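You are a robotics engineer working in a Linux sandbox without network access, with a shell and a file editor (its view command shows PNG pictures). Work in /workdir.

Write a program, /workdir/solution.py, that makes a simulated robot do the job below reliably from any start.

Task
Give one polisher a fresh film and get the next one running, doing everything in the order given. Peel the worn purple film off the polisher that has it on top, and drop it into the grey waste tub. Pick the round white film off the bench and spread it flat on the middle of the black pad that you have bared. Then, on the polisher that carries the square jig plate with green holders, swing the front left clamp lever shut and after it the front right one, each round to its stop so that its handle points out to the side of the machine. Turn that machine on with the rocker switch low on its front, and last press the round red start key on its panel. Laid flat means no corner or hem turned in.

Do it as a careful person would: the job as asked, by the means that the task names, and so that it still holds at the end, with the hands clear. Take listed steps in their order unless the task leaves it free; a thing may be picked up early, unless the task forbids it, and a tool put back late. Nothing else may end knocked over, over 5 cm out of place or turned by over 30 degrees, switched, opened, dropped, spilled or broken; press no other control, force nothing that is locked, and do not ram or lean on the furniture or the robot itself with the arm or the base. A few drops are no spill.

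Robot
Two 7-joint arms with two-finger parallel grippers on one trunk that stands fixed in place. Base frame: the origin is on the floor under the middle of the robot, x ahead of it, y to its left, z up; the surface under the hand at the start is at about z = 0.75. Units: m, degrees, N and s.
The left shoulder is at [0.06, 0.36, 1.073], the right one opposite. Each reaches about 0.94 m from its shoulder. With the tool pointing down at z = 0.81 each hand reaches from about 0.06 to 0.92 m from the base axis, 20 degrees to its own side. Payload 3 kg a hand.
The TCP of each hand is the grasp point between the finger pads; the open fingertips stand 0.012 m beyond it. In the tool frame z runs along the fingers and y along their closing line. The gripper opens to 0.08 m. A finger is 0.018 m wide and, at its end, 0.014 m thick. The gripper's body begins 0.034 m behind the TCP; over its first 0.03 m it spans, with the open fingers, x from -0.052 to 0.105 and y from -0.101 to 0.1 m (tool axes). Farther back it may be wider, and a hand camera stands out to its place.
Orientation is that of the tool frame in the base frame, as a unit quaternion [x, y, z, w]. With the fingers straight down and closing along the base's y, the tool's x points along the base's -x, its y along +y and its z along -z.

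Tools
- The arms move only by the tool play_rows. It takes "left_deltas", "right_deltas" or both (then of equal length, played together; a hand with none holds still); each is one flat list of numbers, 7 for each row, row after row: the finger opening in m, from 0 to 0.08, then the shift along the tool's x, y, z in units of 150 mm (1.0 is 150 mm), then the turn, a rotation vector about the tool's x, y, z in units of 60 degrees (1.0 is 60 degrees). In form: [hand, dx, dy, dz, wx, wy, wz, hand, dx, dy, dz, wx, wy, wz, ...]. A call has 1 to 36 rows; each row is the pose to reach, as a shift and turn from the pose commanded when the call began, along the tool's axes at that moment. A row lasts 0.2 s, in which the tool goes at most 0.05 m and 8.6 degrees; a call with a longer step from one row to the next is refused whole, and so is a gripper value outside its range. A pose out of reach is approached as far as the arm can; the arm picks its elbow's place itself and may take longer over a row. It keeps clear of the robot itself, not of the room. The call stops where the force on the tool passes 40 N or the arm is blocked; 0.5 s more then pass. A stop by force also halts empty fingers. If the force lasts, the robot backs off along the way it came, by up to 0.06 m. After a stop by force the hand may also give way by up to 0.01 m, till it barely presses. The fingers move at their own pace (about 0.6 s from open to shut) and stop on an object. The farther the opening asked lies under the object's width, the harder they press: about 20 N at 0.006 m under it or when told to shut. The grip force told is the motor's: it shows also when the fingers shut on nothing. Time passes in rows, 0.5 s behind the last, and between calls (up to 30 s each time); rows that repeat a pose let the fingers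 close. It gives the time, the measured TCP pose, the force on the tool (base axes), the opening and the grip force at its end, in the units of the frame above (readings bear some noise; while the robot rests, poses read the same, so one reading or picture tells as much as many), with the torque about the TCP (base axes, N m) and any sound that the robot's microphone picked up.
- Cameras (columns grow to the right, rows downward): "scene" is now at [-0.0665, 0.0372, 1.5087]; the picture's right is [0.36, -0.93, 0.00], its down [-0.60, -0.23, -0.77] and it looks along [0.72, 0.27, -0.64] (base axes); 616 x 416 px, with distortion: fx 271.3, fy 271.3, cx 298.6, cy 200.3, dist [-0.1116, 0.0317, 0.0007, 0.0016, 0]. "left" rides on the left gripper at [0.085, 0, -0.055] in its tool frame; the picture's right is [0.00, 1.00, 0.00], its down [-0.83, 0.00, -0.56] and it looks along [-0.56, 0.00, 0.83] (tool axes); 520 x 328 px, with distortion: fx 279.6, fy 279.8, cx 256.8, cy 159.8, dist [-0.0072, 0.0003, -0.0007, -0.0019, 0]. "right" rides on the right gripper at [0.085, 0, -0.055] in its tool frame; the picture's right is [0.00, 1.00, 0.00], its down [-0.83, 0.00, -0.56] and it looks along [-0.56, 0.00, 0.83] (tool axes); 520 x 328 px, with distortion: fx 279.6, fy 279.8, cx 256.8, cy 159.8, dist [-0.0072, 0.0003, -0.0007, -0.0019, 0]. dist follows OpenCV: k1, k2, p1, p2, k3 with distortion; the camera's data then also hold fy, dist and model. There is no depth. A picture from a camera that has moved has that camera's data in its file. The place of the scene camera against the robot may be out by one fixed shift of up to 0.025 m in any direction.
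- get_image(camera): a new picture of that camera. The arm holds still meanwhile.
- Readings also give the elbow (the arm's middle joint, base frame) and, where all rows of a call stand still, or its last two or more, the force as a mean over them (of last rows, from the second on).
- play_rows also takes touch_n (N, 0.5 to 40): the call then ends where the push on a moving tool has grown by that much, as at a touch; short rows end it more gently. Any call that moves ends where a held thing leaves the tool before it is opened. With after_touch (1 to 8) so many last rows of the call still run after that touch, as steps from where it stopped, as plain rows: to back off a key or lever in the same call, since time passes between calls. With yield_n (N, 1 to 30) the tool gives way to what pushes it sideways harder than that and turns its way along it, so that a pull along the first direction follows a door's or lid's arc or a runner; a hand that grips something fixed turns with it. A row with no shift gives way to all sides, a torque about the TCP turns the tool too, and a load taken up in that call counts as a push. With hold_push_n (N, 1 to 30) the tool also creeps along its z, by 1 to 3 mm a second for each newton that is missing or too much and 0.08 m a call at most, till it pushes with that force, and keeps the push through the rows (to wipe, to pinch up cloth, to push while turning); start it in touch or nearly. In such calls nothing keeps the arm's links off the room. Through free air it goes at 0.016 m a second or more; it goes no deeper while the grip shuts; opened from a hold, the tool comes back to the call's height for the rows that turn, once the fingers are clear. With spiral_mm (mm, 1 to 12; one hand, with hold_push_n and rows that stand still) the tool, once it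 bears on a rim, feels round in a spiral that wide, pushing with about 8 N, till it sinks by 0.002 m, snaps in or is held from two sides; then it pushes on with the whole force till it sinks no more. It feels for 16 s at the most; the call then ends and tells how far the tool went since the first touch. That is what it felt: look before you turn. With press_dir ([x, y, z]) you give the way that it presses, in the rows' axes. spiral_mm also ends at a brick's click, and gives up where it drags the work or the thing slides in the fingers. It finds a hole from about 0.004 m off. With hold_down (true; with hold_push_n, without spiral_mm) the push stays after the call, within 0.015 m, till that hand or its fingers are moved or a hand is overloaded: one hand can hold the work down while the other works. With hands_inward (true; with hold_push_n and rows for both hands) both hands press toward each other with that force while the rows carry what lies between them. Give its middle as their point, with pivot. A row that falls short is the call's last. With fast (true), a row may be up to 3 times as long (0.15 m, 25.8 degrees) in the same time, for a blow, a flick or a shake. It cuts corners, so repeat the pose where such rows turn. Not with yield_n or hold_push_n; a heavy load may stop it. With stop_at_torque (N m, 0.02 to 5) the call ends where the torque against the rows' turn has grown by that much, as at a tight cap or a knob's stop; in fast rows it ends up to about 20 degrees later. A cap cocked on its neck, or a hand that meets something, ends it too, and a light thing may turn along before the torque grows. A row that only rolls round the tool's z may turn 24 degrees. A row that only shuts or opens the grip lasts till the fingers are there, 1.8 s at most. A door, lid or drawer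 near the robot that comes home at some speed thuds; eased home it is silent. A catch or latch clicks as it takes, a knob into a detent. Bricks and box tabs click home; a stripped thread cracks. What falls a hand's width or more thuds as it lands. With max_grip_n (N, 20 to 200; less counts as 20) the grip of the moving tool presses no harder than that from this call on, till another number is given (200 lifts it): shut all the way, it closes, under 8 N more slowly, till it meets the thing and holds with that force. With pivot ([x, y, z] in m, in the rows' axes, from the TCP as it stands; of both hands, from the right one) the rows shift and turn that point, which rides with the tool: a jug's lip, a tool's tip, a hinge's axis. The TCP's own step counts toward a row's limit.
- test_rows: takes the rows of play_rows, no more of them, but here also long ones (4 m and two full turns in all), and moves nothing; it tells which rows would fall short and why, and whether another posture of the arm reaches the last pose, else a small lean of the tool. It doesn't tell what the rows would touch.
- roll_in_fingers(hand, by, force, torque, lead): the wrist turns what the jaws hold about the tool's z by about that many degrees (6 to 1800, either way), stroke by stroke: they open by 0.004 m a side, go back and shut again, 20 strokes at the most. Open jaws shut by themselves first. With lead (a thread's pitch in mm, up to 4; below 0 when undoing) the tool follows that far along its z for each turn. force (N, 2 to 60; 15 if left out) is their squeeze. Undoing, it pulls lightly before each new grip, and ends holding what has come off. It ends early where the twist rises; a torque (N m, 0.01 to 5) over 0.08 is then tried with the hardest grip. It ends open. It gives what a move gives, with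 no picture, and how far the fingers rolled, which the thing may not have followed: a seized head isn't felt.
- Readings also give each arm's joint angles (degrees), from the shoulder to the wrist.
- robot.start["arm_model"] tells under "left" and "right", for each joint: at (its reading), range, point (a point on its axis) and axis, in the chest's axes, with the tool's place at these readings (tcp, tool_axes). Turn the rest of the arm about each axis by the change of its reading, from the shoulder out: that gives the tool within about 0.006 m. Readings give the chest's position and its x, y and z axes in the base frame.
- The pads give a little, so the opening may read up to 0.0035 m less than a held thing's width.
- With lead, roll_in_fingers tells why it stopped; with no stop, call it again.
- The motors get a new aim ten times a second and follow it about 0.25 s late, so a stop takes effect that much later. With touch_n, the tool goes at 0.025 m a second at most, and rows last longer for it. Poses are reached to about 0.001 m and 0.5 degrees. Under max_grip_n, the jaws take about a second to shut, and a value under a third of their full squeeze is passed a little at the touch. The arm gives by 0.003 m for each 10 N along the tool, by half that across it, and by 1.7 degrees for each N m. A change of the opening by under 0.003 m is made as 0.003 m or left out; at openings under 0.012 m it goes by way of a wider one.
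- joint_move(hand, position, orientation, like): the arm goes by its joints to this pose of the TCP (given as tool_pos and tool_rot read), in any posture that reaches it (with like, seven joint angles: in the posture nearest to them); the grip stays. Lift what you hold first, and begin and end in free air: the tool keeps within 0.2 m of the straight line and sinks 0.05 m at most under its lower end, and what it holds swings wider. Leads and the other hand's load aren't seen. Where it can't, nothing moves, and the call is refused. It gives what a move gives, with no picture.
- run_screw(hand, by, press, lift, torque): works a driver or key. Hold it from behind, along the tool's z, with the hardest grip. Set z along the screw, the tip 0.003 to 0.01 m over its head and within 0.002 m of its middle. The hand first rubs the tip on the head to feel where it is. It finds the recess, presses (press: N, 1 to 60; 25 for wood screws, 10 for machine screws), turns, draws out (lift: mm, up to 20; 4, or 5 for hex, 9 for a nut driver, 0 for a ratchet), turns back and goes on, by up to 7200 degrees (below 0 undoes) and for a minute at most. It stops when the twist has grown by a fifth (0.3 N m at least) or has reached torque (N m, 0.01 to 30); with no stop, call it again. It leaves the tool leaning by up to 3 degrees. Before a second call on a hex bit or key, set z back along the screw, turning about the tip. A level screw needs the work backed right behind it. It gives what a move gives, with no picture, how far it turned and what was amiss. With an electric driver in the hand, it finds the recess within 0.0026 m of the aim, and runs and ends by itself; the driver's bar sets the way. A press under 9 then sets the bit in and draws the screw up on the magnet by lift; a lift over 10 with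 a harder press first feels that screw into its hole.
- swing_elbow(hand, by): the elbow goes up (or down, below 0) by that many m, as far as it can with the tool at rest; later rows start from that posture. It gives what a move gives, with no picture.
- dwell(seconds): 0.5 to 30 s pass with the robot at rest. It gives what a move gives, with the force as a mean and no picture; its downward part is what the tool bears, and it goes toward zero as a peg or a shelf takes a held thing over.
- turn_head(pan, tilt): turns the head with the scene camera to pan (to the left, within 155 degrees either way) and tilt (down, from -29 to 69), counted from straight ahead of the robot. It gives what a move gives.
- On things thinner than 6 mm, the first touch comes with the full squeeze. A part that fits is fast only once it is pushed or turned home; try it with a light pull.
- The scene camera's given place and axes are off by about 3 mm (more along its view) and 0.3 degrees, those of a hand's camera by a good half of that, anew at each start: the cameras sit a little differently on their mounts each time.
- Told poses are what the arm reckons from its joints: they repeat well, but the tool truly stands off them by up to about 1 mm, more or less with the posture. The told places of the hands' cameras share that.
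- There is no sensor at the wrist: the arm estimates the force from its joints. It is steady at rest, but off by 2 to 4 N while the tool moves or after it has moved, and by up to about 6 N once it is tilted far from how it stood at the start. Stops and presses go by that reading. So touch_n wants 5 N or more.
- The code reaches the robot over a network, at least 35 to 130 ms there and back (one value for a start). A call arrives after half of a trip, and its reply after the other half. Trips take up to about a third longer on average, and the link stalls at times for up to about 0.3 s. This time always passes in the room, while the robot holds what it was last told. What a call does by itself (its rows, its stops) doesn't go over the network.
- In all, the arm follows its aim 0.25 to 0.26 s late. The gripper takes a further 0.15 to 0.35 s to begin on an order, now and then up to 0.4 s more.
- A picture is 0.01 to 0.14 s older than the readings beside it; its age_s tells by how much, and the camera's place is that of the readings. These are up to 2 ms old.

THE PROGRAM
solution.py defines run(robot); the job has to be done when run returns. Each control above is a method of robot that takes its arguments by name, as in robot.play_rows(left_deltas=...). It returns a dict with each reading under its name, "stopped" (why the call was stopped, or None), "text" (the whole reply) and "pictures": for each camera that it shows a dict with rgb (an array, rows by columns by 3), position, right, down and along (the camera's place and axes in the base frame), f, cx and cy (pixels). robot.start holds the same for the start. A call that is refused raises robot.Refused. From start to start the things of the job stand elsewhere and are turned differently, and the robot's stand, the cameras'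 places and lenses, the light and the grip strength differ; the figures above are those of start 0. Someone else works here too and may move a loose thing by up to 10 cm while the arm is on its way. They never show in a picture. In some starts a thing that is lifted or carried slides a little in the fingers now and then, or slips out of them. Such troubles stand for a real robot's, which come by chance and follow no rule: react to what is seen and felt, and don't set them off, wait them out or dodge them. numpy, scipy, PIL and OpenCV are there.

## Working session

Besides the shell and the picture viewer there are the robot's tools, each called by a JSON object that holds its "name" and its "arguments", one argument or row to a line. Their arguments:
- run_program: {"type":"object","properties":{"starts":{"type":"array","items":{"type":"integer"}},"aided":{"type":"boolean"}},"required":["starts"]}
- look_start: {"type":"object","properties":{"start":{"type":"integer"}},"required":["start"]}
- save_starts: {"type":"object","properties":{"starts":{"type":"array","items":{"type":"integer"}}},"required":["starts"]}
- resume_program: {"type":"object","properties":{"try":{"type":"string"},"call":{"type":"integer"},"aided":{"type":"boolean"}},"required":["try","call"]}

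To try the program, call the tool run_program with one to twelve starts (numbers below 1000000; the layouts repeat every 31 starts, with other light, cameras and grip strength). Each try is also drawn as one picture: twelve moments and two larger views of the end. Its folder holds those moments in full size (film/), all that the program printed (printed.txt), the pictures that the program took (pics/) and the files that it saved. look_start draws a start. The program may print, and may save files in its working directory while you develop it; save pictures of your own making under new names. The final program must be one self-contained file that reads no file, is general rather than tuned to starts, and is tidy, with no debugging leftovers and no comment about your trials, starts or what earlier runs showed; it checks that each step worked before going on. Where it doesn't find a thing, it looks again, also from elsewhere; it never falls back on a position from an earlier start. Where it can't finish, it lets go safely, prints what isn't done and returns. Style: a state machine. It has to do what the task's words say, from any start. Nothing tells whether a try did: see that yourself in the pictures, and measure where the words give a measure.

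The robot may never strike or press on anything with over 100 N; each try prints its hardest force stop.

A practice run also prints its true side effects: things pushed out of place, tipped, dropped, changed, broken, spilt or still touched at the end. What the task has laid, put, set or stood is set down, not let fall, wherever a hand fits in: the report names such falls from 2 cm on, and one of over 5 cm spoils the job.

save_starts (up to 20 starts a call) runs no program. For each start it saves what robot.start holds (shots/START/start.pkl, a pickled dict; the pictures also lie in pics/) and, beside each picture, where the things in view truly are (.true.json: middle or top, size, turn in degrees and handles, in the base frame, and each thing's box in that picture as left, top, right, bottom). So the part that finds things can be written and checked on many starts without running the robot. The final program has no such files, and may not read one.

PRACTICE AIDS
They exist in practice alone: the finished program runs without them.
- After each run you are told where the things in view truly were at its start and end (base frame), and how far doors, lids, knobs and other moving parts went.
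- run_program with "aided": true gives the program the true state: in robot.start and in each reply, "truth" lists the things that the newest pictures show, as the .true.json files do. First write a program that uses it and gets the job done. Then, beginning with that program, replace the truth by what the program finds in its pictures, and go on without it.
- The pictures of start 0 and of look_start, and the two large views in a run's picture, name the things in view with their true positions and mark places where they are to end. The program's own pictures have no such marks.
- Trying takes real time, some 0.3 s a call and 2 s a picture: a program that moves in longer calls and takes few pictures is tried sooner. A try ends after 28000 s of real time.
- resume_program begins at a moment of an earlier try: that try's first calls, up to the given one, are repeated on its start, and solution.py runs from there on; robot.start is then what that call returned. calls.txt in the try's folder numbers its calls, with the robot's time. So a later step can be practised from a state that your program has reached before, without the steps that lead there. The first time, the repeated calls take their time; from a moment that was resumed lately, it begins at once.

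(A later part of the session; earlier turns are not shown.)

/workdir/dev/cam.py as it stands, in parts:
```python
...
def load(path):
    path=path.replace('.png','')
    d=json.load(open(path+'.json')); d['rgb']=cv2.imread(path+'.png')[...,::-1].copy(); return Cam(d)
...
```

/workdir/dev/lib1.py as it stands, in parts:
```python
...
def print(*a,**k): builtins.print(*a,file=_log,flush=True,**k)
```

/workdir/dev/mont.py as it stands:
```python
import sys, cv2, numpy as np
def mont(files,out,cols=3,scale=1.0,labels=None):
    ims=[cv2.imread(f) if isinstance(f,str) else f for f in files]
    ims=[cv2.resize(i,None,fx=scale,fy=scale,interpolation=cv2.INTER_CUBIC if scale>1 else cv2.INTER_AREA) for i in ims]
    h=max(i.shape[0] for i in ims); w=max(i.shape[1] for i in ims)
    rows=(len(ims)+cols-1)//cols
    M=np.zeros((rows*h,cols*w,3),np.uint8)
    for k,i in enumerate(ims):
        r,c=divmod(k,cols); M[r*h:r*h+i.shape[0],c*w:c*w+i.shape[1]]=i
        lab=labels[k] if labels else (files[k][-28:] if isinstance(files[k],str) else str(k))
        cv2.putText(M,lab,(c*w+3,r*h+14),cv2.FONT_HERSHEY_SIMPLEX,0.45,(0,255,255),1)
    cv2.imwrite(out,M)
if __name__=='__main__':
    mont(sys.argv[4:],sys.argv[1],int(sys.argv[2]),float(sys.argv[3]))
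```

```bash
cd /workdir; cat dev/e9.py; echo ------; cat dev/e12.py; echo -----; cat dev/cam.py; echo ----; cat dev/kin.py
```

```text
def quat(R): return [float(x) for x in Rot.from_matrix(R).as_quat()]
def jm(b,h,p,R,like):
    return b.note(b.r.joint_move(hand=h, position=[float(x) for x in p], orientation=quat(R), like=[float(x) for x in like]))
def near(b,name,p):
    c=b.things(name)
    return min(c,key=lambda t:np.linalg.norm(V(*t['centre'])-p)) if c else None
def lever(b,M,name,side,a0,a1):
    piv=M+Rz(-0.9)@V(-0.094,0.094*side,0); s=np.sign(a1-a0)
    def at(a,back=0.0,z=1.056):
        yaw=np.clip(a-180,-25,60); u=Rz(a-0.9)@V(1,0,0); t=Rz(a-0.9)@V(0,s,0); R=Rz(yaw-0.9)@DOWN
        sup=0.009*abs(R[:,0]@t)+0.015*abs(R[:,1]@t)
        p=piv+0.042*u-(0.009+sup+back)*t; p[2]=z
        return p,R
    b.move('right',*at(a0,0.008,1.12),grip=0.0,hold=2); b.pic('right')
    b.move('right',*at(a0,0.008),step=0.015,hold=1); b.show('right','down'); b.pic('right')
    for k,(u,v) in enumerate([(0,0.3),(0.3,0.6),(0.6,0.9)]):
        b.path('right',[at(a0+(a1-a0)*f) for f in np.linspace(u,v,5)]); b.show('right','arc'); b.pic('right'); print(near(b,name,piv))
    r=b.path('right',[at(a1+s*f) for f in np.linspace(-10,15,6)],touch_n=10); b.show('right','stop'); print(r['text']); b.pic('right'); print(near(b,name,piv))
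    b.path('right',[at(a1,0.006),at(a1,0.006,1.12)],step=0.02); b.pic('right'); print(near(b,name,piv))
def run(robot):
    b=Bot(robot)
    seat=V(*b.things('first polisher pad seat')[0]['top']); M=seat+V(-0.001,-0.4915,0); M[2]=0
    b.move('left',V(0.45,0.5,1.25),DOWN)
    lever(b,M,'front left clamp lever',1,225,110)
    lever(b,M,'front right clamp lever',-1,163.5,278.5)
    b.move('right',V(0.42,-0.36,1.13),DOWN,grip=0.08)
    R=Rz(20)@Ry(-35)@DOWN
    jm(b,'right',V(0.47,-0.36,0.95),R,[-70,65,67,145,-138,45,85]); b.show('right','jm'); b.pic('scene'); b.pic('right')
    for lean in (25,35,45,60):
        R=Rz(20)@Ry(-lean)@DOWN
        b.move('right',V(0.54,-0.36,0.86),R,hold=1)
        b.move('right',V(0.54,-0.36,0.755),R,touch_n=6,step=0.01); b.show('right','bench lean %d'%lean)
        b.move('right',V(0.54,-0.36,0.86),R)
    R=Rz(20)@Ry(-35)@DOWN; tip=R@V(-0.009,0.047,0.012)
    rk=M+Rz(-0.9)@V(-0.175,-0.088,0.787); key=M+Rz(-0.9)@V(-0.151,-0.0545,0.87)
    b.move('right',rk+V(-0.04,0,0.02)-tip,R,hold=1); b.show('right','pre'); b.pic('right')
    b.move('right',rk+V(-0.015,0,0)-tip,R,hold=1); b.show('right','pre'); b.pic('right'); b.pic('scene')
    r=b.move('right',rk+V(0.012,0,0)-tip,R,touch_n=8,step=0.005); b.show('right','rocker'); print(r['text'], b.pose('right')[0]+tip-M); b.pic('right'); print(near(b,'mains switch',rk))
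    b.move('right',rk+V(-0.04,0,0.0)-tip,R); b.pic('right')
    ax=V(0.905,-0.014,-0.426)
    b.move('right',key-0.03*ax-tip,R,hold=1); b.pic('right')
    r=b.move('right',key+0.01*ax-tip,R,touch_n=6,step=0.005); b.show('right','key'); print(r['text'], b.pose('right')[0]+tip-M); b.pic('right'); print(near(b,'start key',key))
    b.move('right',key-0.04*ax-tip,R); b.pic('right')
    print(b.note(robot.dwell(seconds=1))['text'])
    b.move('right',key+V(-0.08,0,0.2)-tip,R); b.pic('right'); b.pic('scene')
------
def brief(b,near,z0=0.75):
    t=film(b,near); oc=np.array(t['own_corners']); c=V(*t['centre'])
    return 'd %s top %2.0f c %s o %.2f'%(((c-near)[:2]*1e3).round().astype(int),(t['top_z']-z0)*1e3, ((oc[:,2]-z0)*1e3).round().astype(int), t['lies_open'])
def where(b,near): return V(*film(b,near)['centre'])
def pick(b,p,plan,rise,tag):
    z0=p[2]
    b.path('left',[(p+V(0,0,0.04),DOWN),(p+V(0,0,0.016),DOWN)],grip=0.08,step=0.02,hold=1)
    still(b,0.08,5,hold_push_n=plan[0][0]); s='%s F %4.1f |'%(tag,b.last['left_ft_force'][2])
    for F,g in plan:
        still(b,g,1,hold_push_n=F); s+=' g%.0f F%.0f %s |'%(b.last['left_finger_gap']*1e3,b.last['left_ft_force'][2],brief(b,p,z0)[8:]+(b.last['stopped'] or ''))
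    b.pic('left')
    if rise==0:
        rel(b,(0,0,0.004)); s+=' z%.1f %s |'%((b.last['left_tool_pos'][2]-z0)*1e3,brief(b,p,z0)[8:]); still(b,0.032)
    else:
        b.grip['left']=0.032; rel(b,(0,0,rise))
    s+=' z%.1f %s |'%((b.last['left_tool_pos'][2]-z0)*1e3,brief(b,p,z0)[8:])
    b.move('left',p+V(0,0,0.08),DOWN,step=0.01); b.pic('left')
    print(s,'UP',brief(b,p,z0))
    return where(b,p)[2]>z0+0.04
def lay(b,p,plan,tag):
    s=tag
    for z,g in plan:
        b.move('left',p+V(0,0,z),DOWN,step=0.008,grip=g); s+=' z%.0f g%.0f %s |'%(z*1e3,g*1e3,brief(b,p,p[2]))
    b.move('left',p+V(-0.03,0,0.13),DOWN,step=0.015); b.pic('left'); print(s,'LAID',brief(b,p,p[2]))
def nudge(b,seat,F):
    c=where(b,seat); c[2]=seat[2]; d=seat-c
    if np.linalg.norm(d)<0.003: d=V(0.006,0.005,0)
    b.path('left',[(c+V(0,0,0.04),DOWN),(c+V(0,0,0.016),DOWN)],grip=0.07,step=0.02,hold=1)
    still(b,0.07,5,hold_push_n=F); s='nudge F%.1f d %s before %s'%(b.last['left_ft_force'][2],(d*1e3).round(),brief(b,seat,seat[2]))
    rel(b,d,n=4,hold=1,hold_push_n=F); s+=' Fx %s moved %s'%(b.last['left_ft_force'],((b.pose('left')[0]-c)*1e3).round(1))
    b.move('left',b.pose('left')[0]+V(0,0,0.03),DOWN,step=0.01); print(s,'after',brief(b,seat,seat[2]))
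def run(robot):
    b = Bot(robot); sid=start_id(robot)
    plan,rise,lp={12:([(6,0.07),(5,0.058),(5,0.046)],0,[(0.05,0.032),(0.05,0.05),(0.044,0.05),(0.044,0.065),(0.038,0.065),(0.038,0.08)]),
               0:([(7,0.068),(4,0.056),(4,0.043)],0.005,[(0.055,0.032),(0.055,0.08)]),
               5:([(6,0.07),(5,0.058),(5,0.044)],0.005,[(0.055,0.032),(0.055,0.056),(0.045,0.056),(0.045,0.08),(0.025,0.08)]),
               2:([(6,0.07),(6,0.042)],0,[(0.048,0.032),(0.048,0.08)])}[sid]
    fs = sorted([V(*t['centre']) for t in b.things('polishing film')], key=lambda p: p[2]); w, seat = fs[0], fs[-1]
    tub=b.things('waste water tub')[0]; tc=V(*tub['centre']); yaw=(tub['yaw']+90)%180-90; yaw-=np.clip(yaw,-35,35)
    b.move('right',V(0.45,-0.4,1.25),DOWN)
    b.move('left',V(seat[0]-0.03,seat[1],1.15),DOWN,grip=0.08); b.pic('left')
    b.path('left',[(seat+V(0,0,0.07),DOWN),(seat+V(0,0,0.017),DOWN)],step=0.02,hold=1)
    still(b,0.08,6,hold_push_n=12); still(b,0.04,1,hold_push_n=12); still(b,0.0,1)
    b.move('left',seat+V(0,0,0.12),DOWN,step=0.015); films(b,'up')
    R=Rz(yaw)@DOWN
    b.path('left',[(V(w[0]+0.07,seat[1]-0.03,1.14),DOWN),(V(tc[0],tc[1],1.05),R),(V(tc[0],tc[1],0.86),R)])
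    still(b,0.08,3)
    b.path('left',[(V(tc[0],tc[1],1.0),R),(V(w[0]+0.03,w[1],1.0),DOWN),(V(w[0]+0.03,w[1],0.9),DOWN)]); Q(b,'hover'); b.pic('left')
    b.move('left',w+V(0,0,0.08),DOWN); Q(b,'hover')
    if sid in (5,2):
        b.note(robot.swing_elbow(hand='left',by=-0.15)); Q(b,'swing'); b.pic('scene')
    for k in range(5):
        if pick(b,w,plan,rise,'W'):
            if k>=3: break
            lay(b,w,lp,'  bench')
        w=where(b,w); w[2]=0.75
    Q(b,'held')
    b.path('left',[(V(w[0]+0.04,w[1],0.92),DOWN),(V(w[0]+0.04,w[1],1.13),DOWN),(V(seat[0],seat[1],1.13),DOWN),(seat+V(0,0,0.07),DOWN)],step=0.025); Q(b,'carry')
    if where(b,seat)[2]<1: return
    lay(b,seat,lp,'  pad')
    for F in (4,7): nudge(b,seat,F)
    c=where(b,seat); c[2]=seat[2]
    if pick(b,c,[(F+4,g) for F,g in plan],rise,'P'): lay(b,seat,lp,'  pad')
    b.move('left',seat+V(-0.03,0,0.13),DOWN,step=0.02); b.pic('left')
-----
import numpy as np, cv2, json
class Cam:
    def __init__(s, d):
        s.d=d; s.c=np.array(d['position'],float); s.R=np.array([d['right'],d['down'],d['along']],float)
        u,_,vt=np.linalg.svd(s.R); s.R=u@vt
        s.K=np.array([[d['f'],0,d['cx']],[0,d.get('fy',d['f']),d['cy']],[0,0,1.]]); s.dist=np.array(d.get('dist',np.zeros(5)),float)
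        s.rgb=d.get('rgb')
    def proj(s,P):
        P=np.atleast_2d(P).astype(float); Q=(P-s.c)@s.R.T
        return cv2.projectPoints(Q.reshape(-1,1,3),np.zeros(3),np.zeros(3),s.K,s.dist)[0].reshape(-1,2)
    def rays(s,uv):
        n=cv2.undistortPoints(np.atleast_2d(uv).astype(float).reshape(-1,1,2),s.K,s.dist).reshape(-1,2)
        return np.c_[n,np.ones(len(n))]@s.R
    def plane(s,uv,p0,n=(0,0,1)):
        r=s.rays(uv); n=np.array(n,float); p0=np.array([0,0,p0]) if np.isscalar(p0) else np.array(p0)
        return s.c+r*((p0-s.c)@n/(r@n))[:,None]
    def ortho(s,o,u,v,w,h,res):
        a,b=np.meshgrid((np.arange(int(w/res))+.5)*res-w/2,(np.arange(int(h/res))+.5)*res-h/2)
        P=np.array(o)+a[...,None]*np.array(u)+b[...,None]*np.array(v)
        m=s.proj(P.reshape(-1,3)).reshape(*a.shape,2).astype(np.float32)
        return cv2.remap(s.rgb,m[...,0],m[...,1],cv2.INTER_CUBIC)
def load(path):
    path=path.replace('.png','')
    d=json.load(open(path+'.json')); d['rgb']=cv2.imread(path+'.png')[...,::-1].copy(); return Cam(d)
def grid(im,w,h,res,step=0.01):
    im=np.ascontiguousarray(im[...,::-1]); ov=im.copy()
    for k in range(-30,31):
        x=int(round((k*step+w/2)/res)); y=int(round((k*step+h/2)/res)); col=(0,255,255) if k%5==0 else (0,200,0)
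        cv2.line(ov,(x,0),(x,im.shape[0]),col,1); cv2.line(ov,(0,y),(im.shape[1],y),col,1)
    return cv2.addWeighted(im,0.75,ov,0.25,0)
----
import numpy as np, pickle
from scipy.spatial.transform import Rotation as Rot
class Arm:
    def __init__(s, start, hand):
        m = start['arm_model'][hand]
        C = np.array(start['chest axes']).T; c = np.array(start['chest position'])
        s.q0 = np.radians(m['at']); s.lim = np.radians(m['range'])
        s.pt = np.array(m['point']) @ C.T + c; s.ax = np.array(m['axis']) @ C.T
        s.ax /= np.linalg.norm(s.ax, axis=1)[:, None]
        s.tcp = C @ np.array(m['tcp']) + c; s.R = Rot.from_matrix(C @ np.array(m['tool_axes']).T).as_matrix()
    def fk(s, q):
        R = np.eye(3); t = np.zeros(3); P = []; A = []
        for i in range(7):
            P.append(R @ s.pt[i] + t); A.append(R @ s.ax[i])
            Ri = Rot.from_rotvec(s.ax[i] * (q[i] - s.q0[i])).as_matrix()
            t = t + R @ (s.pt[i] - Ri @ s.pt[i]); R = R @ Ri
        p = R @ s.tcp + t; P = np.array(P); A = np.array(A)
        J = np.vstack([np.cross(A, p - P).T, A.T])
        return p, R @ s.R, J, P
    def ik(s, p, R, q):
        q = q.copy()
        for it in range(80):
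            a, A, J, P = s.fk(q)
            e = np.r_[p - a, 0.3*Rot.from_matrix(R @ A.T).as_rotvec()]
            if np.linalg.norm(e) < 2e-4: return q
            J = J.copy(); J[3:] *= 0.3
            d = J.T @ np.linalg.solve(J @ J.T + 1e-4 * np.eye(6), e)
            q = np.clip(q + d * min(1, 0.3 / np.abs(d).max()), s.lim[:, 0] + 0.05, s.lim[:, 1] - 0.05)
    def sv(s, q):
        J = s.fk(q)[2].copy(); J[3:] *= 0.3
        return np.linalg.svd(J)[1][-1]
if __name__ == '__main__':
    np.set_printoptions(precision=2, suppress=True, linewidth=200)
    st = pickle.load(open('shots/12/start.pkl', 'rb')); A = Arm(st, 'left')
    for q in ([-3.6, 18.4, -1.2, 157.2, 5.2, 4.3, -9.9], [2.6, 15.6, 0.2, 165.1, 3.8, -0.8, -1.0], [-2.9, 26.5, -1.4, 138.5, 2.4, 14.9, -6.4],[-2.6, 30.1, -2.9, 81.9, 1.6, 67.8, -5.7]):
        p, R, J, P = A.fk(np.radians(q)); print(np.round(p,4).tolist(), 'sv %.3f' % A.sv(np.radians(q)), P[3], P[4])
    DOWN = np.diag([-1., 1, -1]); rng = np.random.default_rng(0)
    for tgt in [(0.29,0.45),(0.34,0.4),(0.39,0.4),(0.44,0.35)]:
        print(tgt); sols = []
        for k in range(250):
            q = A.ik(np.array([*tgt, 0.763]), DOWN, rng.uniform(A.lim[:, 0], A.lim[:, 1]))
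            if q is not None and A.fk(q)[3][3][2]>1.0: sols.append(q)
        sols.sort(key=lambda q: A.fk(q)[3][3][1])
        for q in sols[::max(1,len(sols)//9)]:
            p, R, J, P = A.fk(q); print('  ', np.degrees(q).round(0), 'sv %.3f' % A.sv(q), 'elbow', P[3], 'wrist', P[4])
```

```bash
cd /workdir; python3 dev/mont.py dev/m1.png 3 1.0 shots/0/pics/000_scene.png shots/11/pics/000_scene.png shots/22/pics/000_scene.png shots/12/pics/000_scene.png shots/6/pics/000_scene.png shots/13/pics/000_scene.png; python3 dev/mont.py dev/m2.png 3 1.0 shots/0/pics/000_left.png shots/11/pics/000_left.png shots/22/pics/000_left.png shots/0/pics/000_right.png shots/11/pics/000_right.png shots/22/pics/000_right.png; python3 - <<'E'
import json
d=json.load(open('shots/0/pics/000_scene.true.json'))
for t in (d if isinstance(d,list) else d['things']): print(json.dumps(t)[:400])
E
```

```text
{"name": "polishing film", "centre": [0.762, 0.419, 1.019], "corners": [[0.823, 0.435, 1.019], [0.746, 0.48, 1.019], [0.701, 0.402, 1.019], [0.778, 0.358, 1.019]], "top_z": 1.019, "own_corners": [[0.717, 0.464, 1.019], [0.717, 0.374, 1.019], [0.807, 0.374, 1.019], [0.807, 0.464, 1.019]], "lies_open": 1.0, "box": [266, 136, 300, 153]}
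{"name": "waste water tub", "centre": [0.478, 0.047, 0.8], "size": [0.16, 0.13, 0.1], "yaw": 105.0, "tilt": 0, "foot_top_z": [0.75, 0.85], "box": [334, 239, 392, 293]}
{"name": "polishing film", "centre": [0.49, 0.4, 0.75], "corners": [[0.551, 0.383, 0.75], [0.507, 0.461, 0.75], [0.429, 0.416, 0.75], [0.474, 0.339, 0.75]], "top_z": 0.75, "own_corners": [[0.445, 0.445, 0.75], [0.445, 0.355, 0.75], [0.535, 0.355, 0.75], [0.535, 0.445, 0.75]], "lies_open": 1.0, "box": [244, 232, 279, 259]}
{"name": "first polisher pad seat", "top": [0.762, 0.419, 1.019], "size": [0.136, 0.136], "yaw": -90.0}
{"name": "front left clamp lever", "centre": [0.658, 0.014, 1.043], "handles": [[0.637, -0.007, 1.051]], "moves": "turns", "axis": [0.0, 0.0, 1.0], "pivot": [0.668, 0.023, 1.03], "now": 115.0, "shut_open": [0.0, 115.0], "box": [381, 170, 404, 182]}
{"name": "front right clamp lever", "centre": [0.652, -0.162, 1.043], "handles": [[0.625, -0.152, 1.051]], "moves": "turns", "axis": [0.0, 0.0, -1.0], "pivot": [0.666, -0.165, 1.03], "now": 115.0, "shut_open": [0.0, 115.0], "box": [448, 183, 462, 195]}
{"name": "mains switch", "centre": [0.589, -0.152, 0.785], "handles": [[0.585, -0.152, 0.785]], "moves": "turns", "axis": [0.0, 0.0, 1.0], "pivot": [0.589, -0.152, 0.785], "now": -12.0, "shut_open": [-12.0, 12.0], "box": [419, 258, 427, 263]}
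{"name": "start key", "centre": [0.609, -0.125, 0.87], "handles": [[0.608, -0.125, 0.87]], "moves": "slides", "axis": [0.91, -0.01, -0.43], "now": -0.0, "shut_open": [0.0, 0.001], "box": [420, 234, 426, 240]}
{"name": "front right clamp lever", "centre": [0.647, 0.324, 1.043], "handles": [[0.619, 0.332, 1.051]], "moves": "turns", "axis": [0.0, 0.0, -1.0], "pivot": [0.661, 0.322, 1.03], "now": 112.0, "shut_open": [0.0, 115.0], "box": [288, 154, 307, 163]}
{"name": "front left clamp lever", "centre": [0.651, 0.501, 1.043], "handles": [[0.631, 0.48, 1.051]], "moves": "turns", "axis": [0.0, 0.0, 1.0], "pivot": [0.661, 0.51, 1.03], "now": 115.0, "shut_open": [0.0, 115.0], "box": [243, 144, 255, 153]}
{"name": "rubber polishing pad", "centre": [0.762, 0.419, 1.016], "size": [0.135, 0.135, 0.005], "yaw": -90.0, "tilt": 0, "foot_top_z": [1.014, 1.019], "box": [266, 136, 301, 154]}
{"name": "platen", "centre": [0.762, 0.419, 1.008], "moves": "turns", "axis": [0.0, 0.0, 1.0], "pivot": [0.762, 0.419, 0.986], "now": -0.0, "shut_open": [0.0, 360.0], "box": [264, 142, 303, 158]}
{"name": "back right clamp lever", "centre": [0.863, 0.325, 1.043], "handles": [[0.889, 0.336, 1.051]], "moves": "turns", "axis": [0.0, 0.0, 1.0], "pivot": [0.849, 0.322, 1.03], "now": 115.0, "shut_open": [0.0, 115.0], "box": [312, 123, 322, 138]}
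{"name": "back left clamp lever", "centre": [0.861, 0.502, 1.043], "handles": [[0.883, 0.484, 1.051]], "moves": "turns", "axis": [0.0, 0.0, -1.0], "pivot": [0.849, 0.51, 1.03], "now": 115.0, "shut_open": [0.0, 115.0], "box": [264, 119, 283, 130]}
{"name": "green-holder polishing jig", "centre": [0.761, -0.073, 1.029], "size": [0.18, 0.18, 0.017], "yaw": -91.0, "tilt": 0, "foot_top_z": [1.021, 1.038], "box": [392, 150, 451, 191]}
{"name": "start key", "centre": [0.604, 0.361, 0.87], "handles": [[0.603, 0.361, 0.87]], "moves": "slides", "axis": [0.91, 0.0, -0.43], "now": -0.0, "shut_open": [0.0, 0.001]}
```

View /workdir/dev/m1.png

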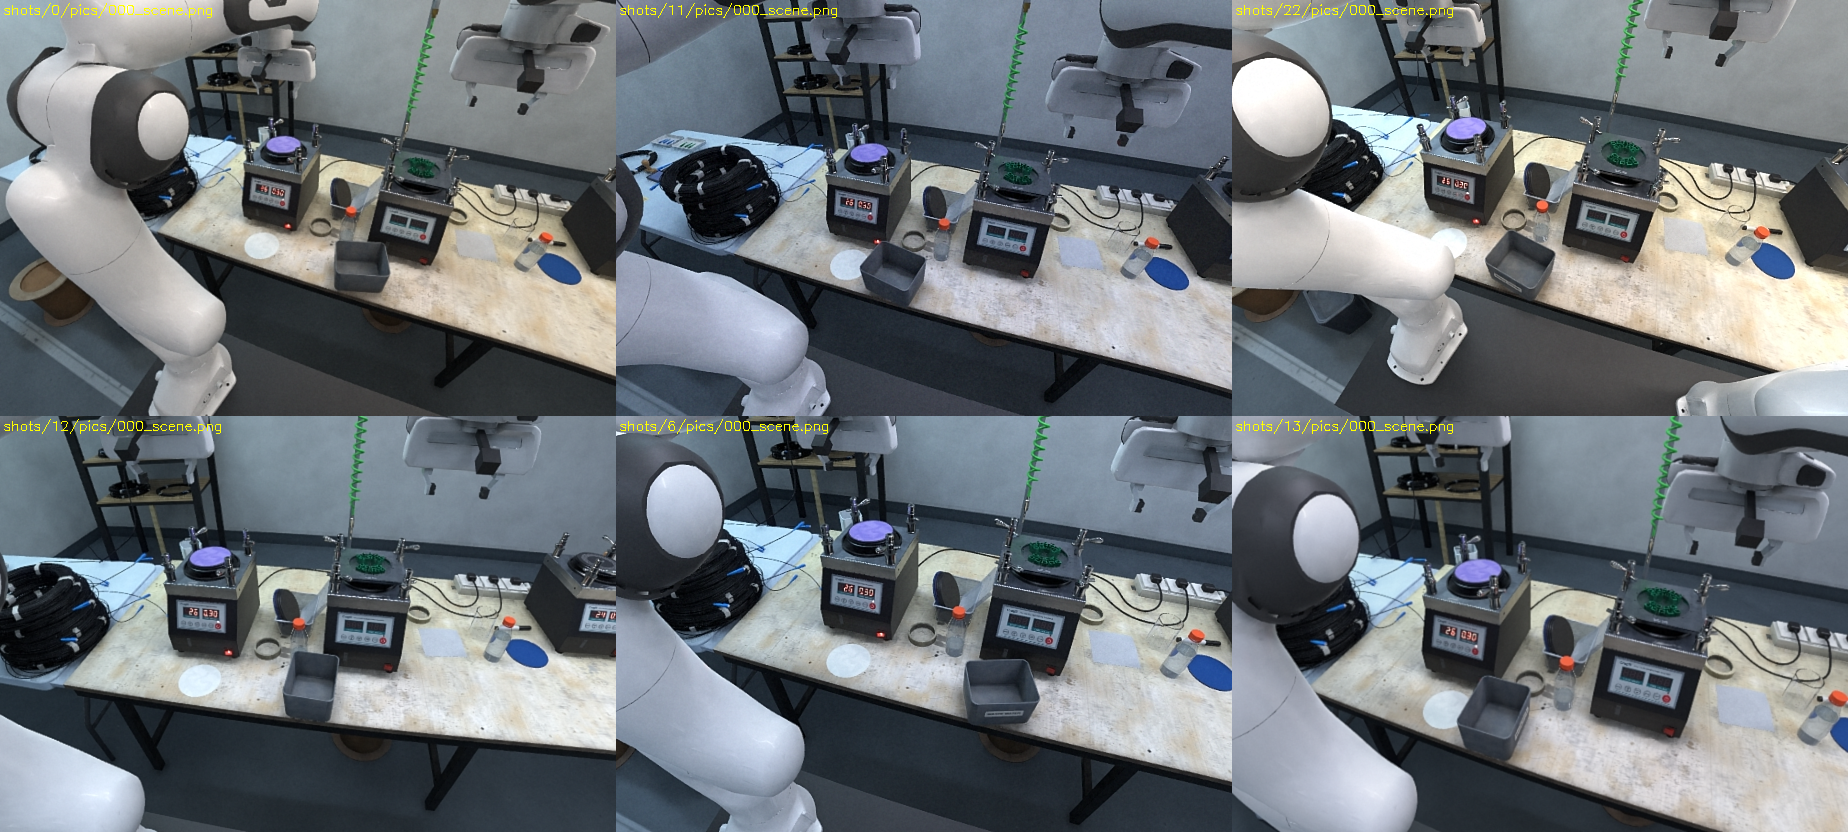

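View /workdir/dev/m2.png

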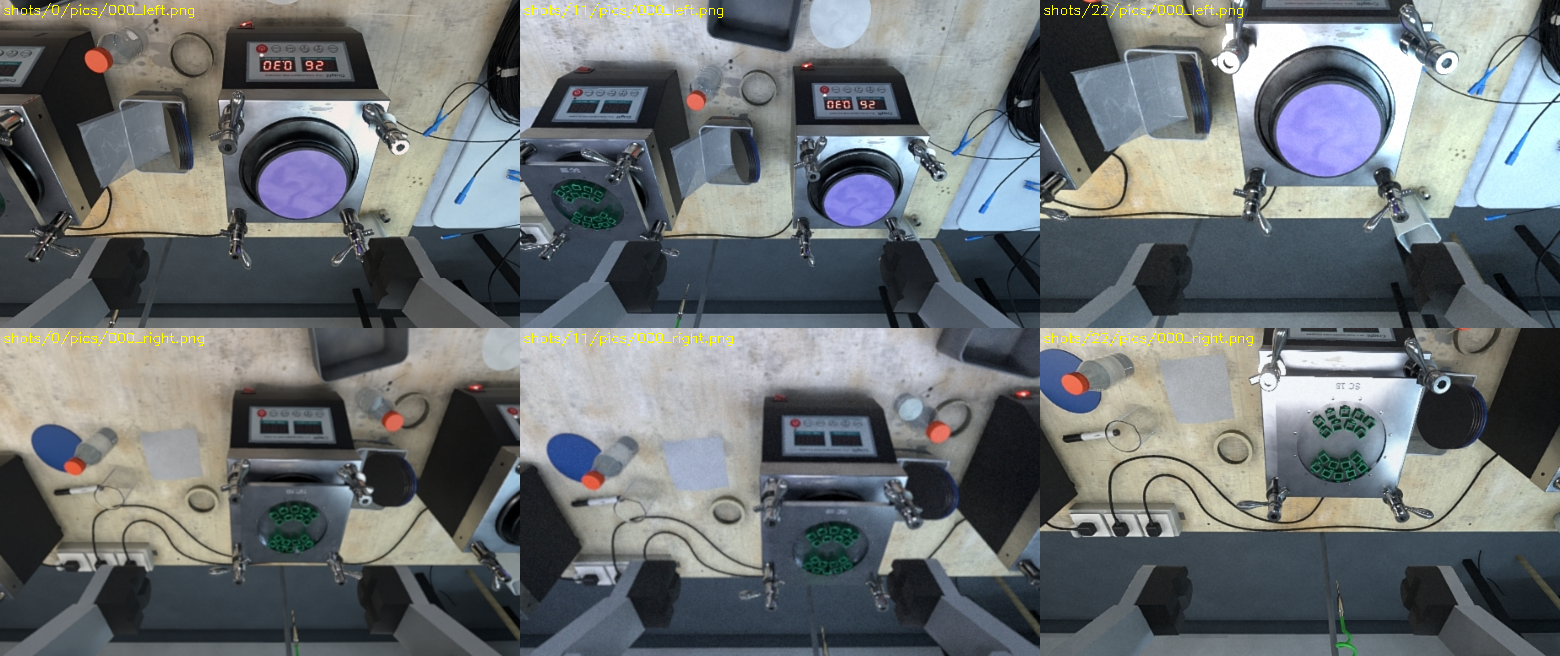

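```bash
cd /workdir; cat > dev/truth.py <<'E'
import json, glob, numpy as np
def truth(s):
    T={}
    for c in ('scene','left','right'):
        d=json.load(open(f'/workdir/shots/{s}/pics/000_{c}.true.json'))
        for t in (d if isinstance(d,list) else d['things']):
            n=t['name']
            if n=='polishing film': n='purple' if t['centre'][2]>0.9 else 'white'
            T.setdefault(n,t)
    return T
if __name__=='__main__':
    import pickle
    for s in range(31):
        T=truth(s); st=pickle.load(open(f'/workdir/shots/{s}/start.pkl','rb'))
        p=np.array(T['purple']['centre']); w=np.array(T['white']['centre']) if 'white' in T else p*np.nan; t=T.get('waste water tub')
        print(s,'seat',p[:2],'white-seat',(w-p)[:2].round(3),'tub-seat',(np.array(t['centre'])-p)[:2].round(3),'yaw',t['yaw'],'tub',t['centre'][:2],'L',np.round(st['left_tool_pos'],2),'R',np.round(st['right_tool_pos'],2),st['head pan, tilt'])
E
python3 dev/truth.py
```

```text
0 seat [0.762 0.419] white-seat [-0.272 -0.019] tub-seat [-0.284 -0.372] yaw 105.0 tub [0.478, 0.047] L [0.59 0.35 1.28] R [ 0.51 -0.14  1.34] [20.8, 39.8]
1 seat [0.762 0.469] white-seat [-0.272 -0.019] tub-seat [-0.307 -0.302] yaw -83.0 tub [0.455, 0.167] L [0.51 0.29 1.34] R [ 0.59 -0.18  1.29] [16.3, 35.1]
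2 seat [0.612 0.419] white-seat [-0.272 -0.019] tub-seat [-0.303 -0.336] yaw 88.0 tub [0.309, 0.083] L [0.59 0.37 1.33] R [ 0.47 -0.13  1.29] [1.8, 45.8]
3 seat [0.712 0.369] white-seat [-0.272 -0.019] tub-seat [-0.285 -0.219] yaw -90.0 tub [0.427, 0.15] L [0.45 0.18 1.34] R [ 0.47 -0.13  1.27] [16.2, 37.7]
4 seat [0.712 0.419] white-seat [-0.272 -0.019] tub-seat [-0.309 -0.273] yaw -88.0 tub [0.403, 0.146] L [0.47 0.32 1.29] R [ 0.47 -0.12  1.29] [11.5, 38.5]
5 seat [0.662 0.419] white-seat [-0.272 -0.019] tub-seat [-0.303 -0.355] yaw 3.0 tub [0.359, 0.064] L [0.55 0.31 1.34] R [ 0.61 -0.17  1.27] [6.8, 48.4]
6 seat [0.762 0.419] white-seat [-0.272 -0.019] tub-seat [-0.3  -0.44] yaw -72.0 tub [0.462, -0.021] L [0.57 0.37 1.27] R [ 0.49 -0.2   1.3 ] [16.7, 42.2]
7 seat [0.712 0.369] white-seat [-0.272 -0.019] tub-seat [-0.292 -0.283] yaw -10.0 tub [0.42, 0.086] L [0.56 0.23 1.3 ] R [ 0.6  -0.27  1.31] [3.7, 43.9]
8 seat [0.612 0.419] white-seat [-0.272 -0.019] tub-seat [-0.287 -0.274] yaw 77.0 tub [0.325, 0.145] L [0.57 0.38 1.33] R [ 0.46 -0.17  1.29] [4.8, 49.6]
9 seat [0.712 0.469] white-seat [-0.272 -0.019] tub-seat [-0.291 -0.299] yaw -6.0 tub [0.421, 0.17] L [0.46 0.36 1.26] R [ 0.47 -0.1   1.33] [23.8, 36.6]
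10 seat [0.762 0.469] white-seat [-0.272 -0.019] tub-seat [-0.287 -0.293] yaw -78.0 tub [0.475, 0.176] L [0.49 0.29 1.26] R [ 0.48 -0.07  1.32] [11.2, 45.2]
11 seat [0.712 0.419] white-seat [-0.272 -0.019] tub-seat [-0.299 -0.189] yaw 79.0 tub [0.413, 0.23] L [0.44 0.27 1.35] R [ 0.46 -0.16  1.29] [16.7, 38.8]
12 seat [0.812 0.419] white-seat [-0.272 -0.019] tub-seat [-0.287 -0.357] yaw -3.0 tub [0.525, 0.062] L [0.53 0.35 1.34] R [ 0.54 -0.18  1.34] [8.2, 38.4]
13 seat [0.712 0.469] white-seat [-0.272 -0.019] tub-seat [-0.286 -0.172] yaw 1.0 tub [0.426, 0.297] L [0.56 0.4  1.34] R [ 0.48 -0.07  1.28] [19.9, 36.4]
14 seat [0.712 0.469] white-seat [-0.272 -0.019] tub-seat [-0.301 -0.261] yaw -3.0 tub [0.411, 0.208] L [0.46 0.32 1.34] R [ 0.52 -0.12  1.33] [8.0, 47.0]
15 seat [0.762 0.469] white-seat [-0.272 -0.019] tub-seat [-0.281 -0.312] yaw -91.0 tub [0.481, 0.157] L [0.57 0.3  1.25] R [ 0.47 -0.11  1.36] [23.2, 36.7]
16 seat [0.712 0.419] white-seat [-0.272 -0.019] tub-seat [-0.291 -0.225] yaw 93.0 tub [0.421, 0.194] L [0.59 0.36 1.25] R [ 0.48 -0.09  1.31] [18.5, 36.1]
17 seat [0.712 0.469] white-seat [-0.272 -0.019] tub-seat [-0.286 -0.264] yaw -172.0 tub [0.426, 0.205] L [0.42 0.35 1.26] R [ 0.47 -0.13  1.34] [7.0, 41.7]
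18 seat [0.712 0.419] white-seat [-0.272 -0.019] tub-seat [-0.287 -0.282] yaw 4.0 tub [0.425, 0.137] L [0.49 0.34 1.27] R [ 0.47 -0.11  1.27] [17.6, 39.5]
19 seat [0.762 0.469] white-seat [-0.272 -0.019] tub-seat [-0.293 -0.276] yaw -65.0 tub [0.469, 0.193] L [0.51 0.34 1.28] R [ 0.47 -0.11  1.31] [9.5, 36.3]
20 seat [0.712 0.369] white-seat [-0.272 -0.019] tub-seat [-0.292 -0.2  ] yaw -17.0 tub [0.42, 0.169] L [0.49 0.2  1.29] R [ 0.54 -0.25  1.31] [3.6, 48.9]
21 seat [0.662 0.419] white-seat [-0.272 -0.019] tub-seat [-0.293 -0.262] yaw -70.0 tub [0.369, 0.157] L [0.47 0.24 1.26] R [ 0.5  -0.13  1.32] [15.0, 39.0]
22 seat [0.562 0.469] white-seat [-0.272 -0.019] tub-seat [-0.297 -0.285] yaw -104.0 tub [0.265, 0.184] L [0.48 0.43 1.27] R [ 0.48 -0.08  1.33] [18.3, 47.6]
23 seat [0.762 0.469] white-seat [-0.272 -0.019] tub-seat [-0.301 -0.22 ] yaw 89.0 tub [0.461, 0.249] L [0.56 0.37 1.35] R [ 0.47 -0.12  1.28] [6.1, 45.2]
24 seat [0.612 0.419] white-seat [-0.272 -0.019] tub-seat [-0.287 -0.255] yaw -92.0 tub [0.325, 0.164] L [0.53 0.38 1.26] R [ 0.52 -0.17  1.32] [12.3, 50.0]
25 seat [0.712 0.419] white-seat [-0.272 -0.019] tub-seat [-0.281 -0.285] yaw -96.0 tub [0.431, 0.134] L [0.52 0.25 1.34] R [ 0.53 -0.12  1.34] [9.4, 46.8]
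26 seat [0.762 0.469] white-seat [-0.272 -0.019] tub-seat [-0.302 -0.342] yaw 87.0 tub [0.46, 0.127] L [0.47 0.25 1.28] R [ 0.54 -0.16  1.28] [15.4, 37.8]
27 seat [0.662 0.469] white-seat [-0.272 -0.019] tub-seat [-0.296 -0.306] yaw -74.0 tub [0.366, 0.163] L [0.5  0.38 1.31] R [ 0.48 -0.09  1.32] [19.0, 48.4]
28 seat [0.812 0.419] white-seat [-0.272 -0.019] tub-seat [-0.306 -0.221] yaw -92.0 tub [0.506, 0.198] L [0.54 0.35 1.31] R [ 0.47 -0.13  1.32] [3.3, 35.3]
29 seat [0.612 0.419] white-seat [-0.272 -0.019] tub-seat [-0.306 -0.265] yaw 180.0 tub [0.306, 0.154] L [0.45 0.33 1.3 ] R [ 0.49 -0.17  1.32] [13.1, 48.0]
30 seat [0.762 0.369] white-seat [-0.272 -0.019] tub-seat [-0.294 -0.36 ] yaw -117.0 tub [0.468, 0.009] L [0.51 0.2  1.32] R [ 0.55 -0.17  1.26] [13.5, 46.9]
```

```bash
cd /workdir; ls runs/012_start22/pics runs/012_start0/pics runs/014_start12/pics | grep -v json | tr '\n' ' '; cat dev/mont.py; cat dev/e10.py | head -60
```

```text
runs/012_start0/pics: 000_left.png 000_right.png 000_scene.png 003_left.png 011_left.png 014_left.png 016_left.png 020_left.png 022_left.png 025_left.png 032_left.png 037_left.png 040_left.png 047_left.png 053_left.png 055_left.png  runs/012_start22/pics: 000_left.png 000_right.png 000_scene.png 003_left.png 011_left.png 014_left.png 016_left.png 020_left.png 024_left.png 026_left.png 034_left.png 039_left.png 042_left.png 049_left.png 055_left.png 057_left.png  runs/014_start12/pics: 000_left.png 000_right.png 000_scene.png 003_left.png 016_left.png 024_left.png 029_left.png 039_left.png 046_left.png 051_left.png 060_left.png 067_left.png 072_left.png 082_left.png 089_left.png 094_left.png import sys, cv2, numpy as np
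def mont(files,out,cols=3,scale=1.0,labels=None):
    ims=[cv2.imread(f) if isinstance(f,str) else f for f in files]
    ims=[cv2.resize(i,None,fx=scale,fy=scale,interpolation=cv2.INTER_CUBIC if scale>1 else cv2.INTER_AREA) for i in ims]
    h=max(i.shape[0] for i in ims); w=max(i.shape[1] for i in ims)
    rows=(len(ims)+cols-1)//cols
    M=np.zeros((rows*h,cols*w,3),np.uint8)
    for k,i in enumerate(ims):
        r,c=divmod(k,cols); M[r*h:r*h+i.shape[0],c*w:c*w+i.shape[1]]=i
        lab=labels[k] if labels else (files[k][-28:] if isinstance(files[k],str) else str(k))
        cv2.putText(M,lab,(c*w+3,r*h+14),cv2.FONT_HERSHEY_SIMPLEX,0.45,(0,255,255),1)
    cv2.imwrite(out,M)
if __name__=='__main__':
    mont(sys.argv[4:],sys.argv[1],int(sys.argv[2]),float(sys.argv[3]))
def run(robot):
    b = Bot(robot); sid=start_id(robot)
    F,shuts,out={12:(5,(0.072,0.064,0.056,0.048),0),0:(10,(0.07,0.06,0.052),0),4:(10,(0.07,0.06,0.048),0),5:(8,(0.07,0.06,0.05),1),2:(8,(0.07,0.06,0.05),1),22:(8,(0.07,0.06,0.05),1)}[sid]
    fs = sorted([V(*t['centre']) for t in b.things('polishing film')], key=lambda p: p[2]); w, seat = fs[0], fs[-1]
    tub=b.things('waste water tub')[0]; tc=V(*tub['centre']); yaw=(tub['yaw']+90)%180-90; yaw-=np.clip(yaw,-35,35)
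    b.move('right',V(0.45,-0.4,1.25),DOWN)
    b.move('left',V(seat[0]-0.03,seat[1],1.15),DOWN,grip=0.08); b.pic('left')
    b.path('left',[(seat+V(0,0,0.07),DOWN),(seat+V(0,0,0.017),DOWN)],step=0.02,hold=1)
    still(b,0.08,6,hold_push_n=15); films(b,'press')
    still(b,0.04,1,hold_push_n=15); films(b,'shut')
    still(b,0.0,2); films(b,'shut')
    b.move('left',seat+V(0,0,0.12),DOWN,step=0.015); films(b,'up'); b.pic('left')
    rad=tc-V(0.06,0.36,0); rad[2]=0; r=np.linalg.norm(rad); lean=np.clip((0.37-r)*220,0,25)
    R=Rot.from_rotvec(np.cross(V(0,0,1),rad/r)*np.radians(lean)).as_matrix()@Rz(yaw)@DOWN
    b.path('left',[(V(w[0]+0.07,seat[1]-0.03,1.14),DOWN),(V(tc[0],tc[1],1.05),R)]); films(b,'over'); Q(b,'over'); b.pic('left')
    b.move('left',V(tc[0],tc[1],0.85),R,step=0.025); films(b,'in'); Q(b,'in'); b.pic('left')
    still(b,0.08,3); films(b,'open')
    b.move('left',V(tc[0],tc[1],1.05),R); b.pic('left'); films(b,'tub',tc)
    b.move('left',V(w[0]+0.04,w[1],1.1),DOWN); Q(b,'hi')
    if out:
        jm(b,'left',V(w[0]+0.04,w[1],1.1),DOWN,[-115,72,110,152,-60,90,38]); Q(b,'jm')
    b.pic('left'); w=films(b,'white',w)
    b.move('left',V(w[0]+0.04,w[1],0.92),DOWN); Q(b,'mid'); b.pic('left')
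    b.path('left',[(w+V(0,0,0.06),DOWN),(w+V(0,0,0.017),DOWN)],step=0.02,hold=1); Q(b,'low')
    still(b,0.08,6,hold_push_n=F); films(b,'press')
    for g in shuts: still(b,g,1,hold_push_n=F); films(b,'shut')
    b.pic('left')
    b.move('left',b.pose('left')[0]+V(0,0,0.004),DOWN); films(b,'lift')
    still(b,0.032); films(b,'shut')
    b.move('left',w+V(0,0,0.07),DOWN,step=0.008); films(b,'up'); b.pic('left')
    b.path('left',[(V(w[0]+0.04,w[1],0.92),DOWN),(V(w[0]+0.04,w[1],1.13),DOWN),(V(seat[0],seat[1],1.13),DOWN)],step=0.025); films(b,'carry'); Q(b,'carry'); b.pic('left')
    for z in (0.06,0.045,0.035,0.025,0.018):
        b.move('left',seat+V(0,0,z),DOWN,step=0.006); films(b,'down')
    b.pic('left')
    for g in (0.044,0.056,0.068,0.08): still(b,g); films(b,'open')
    b.pic('left')
    b.move('left',V(seat[0]-0.03,seat[1],1.15),DOWN,step=0.02); b.pic('left'); films(b,'laid',seat); print('seat',seat)
```

```bash
cd /workdir; python3 dev/mont.py dev/m1.png 4 0.9 $(for n in 003 011 014 016 020 024 026 034 039 042 049 057; do echo runs/012_start22/pics/${n}_left.png; done) $(for n in 011 014 020 025; do echo runs/012_start0/pics/${n}_left.png; done)
```

```text
(no output)
```

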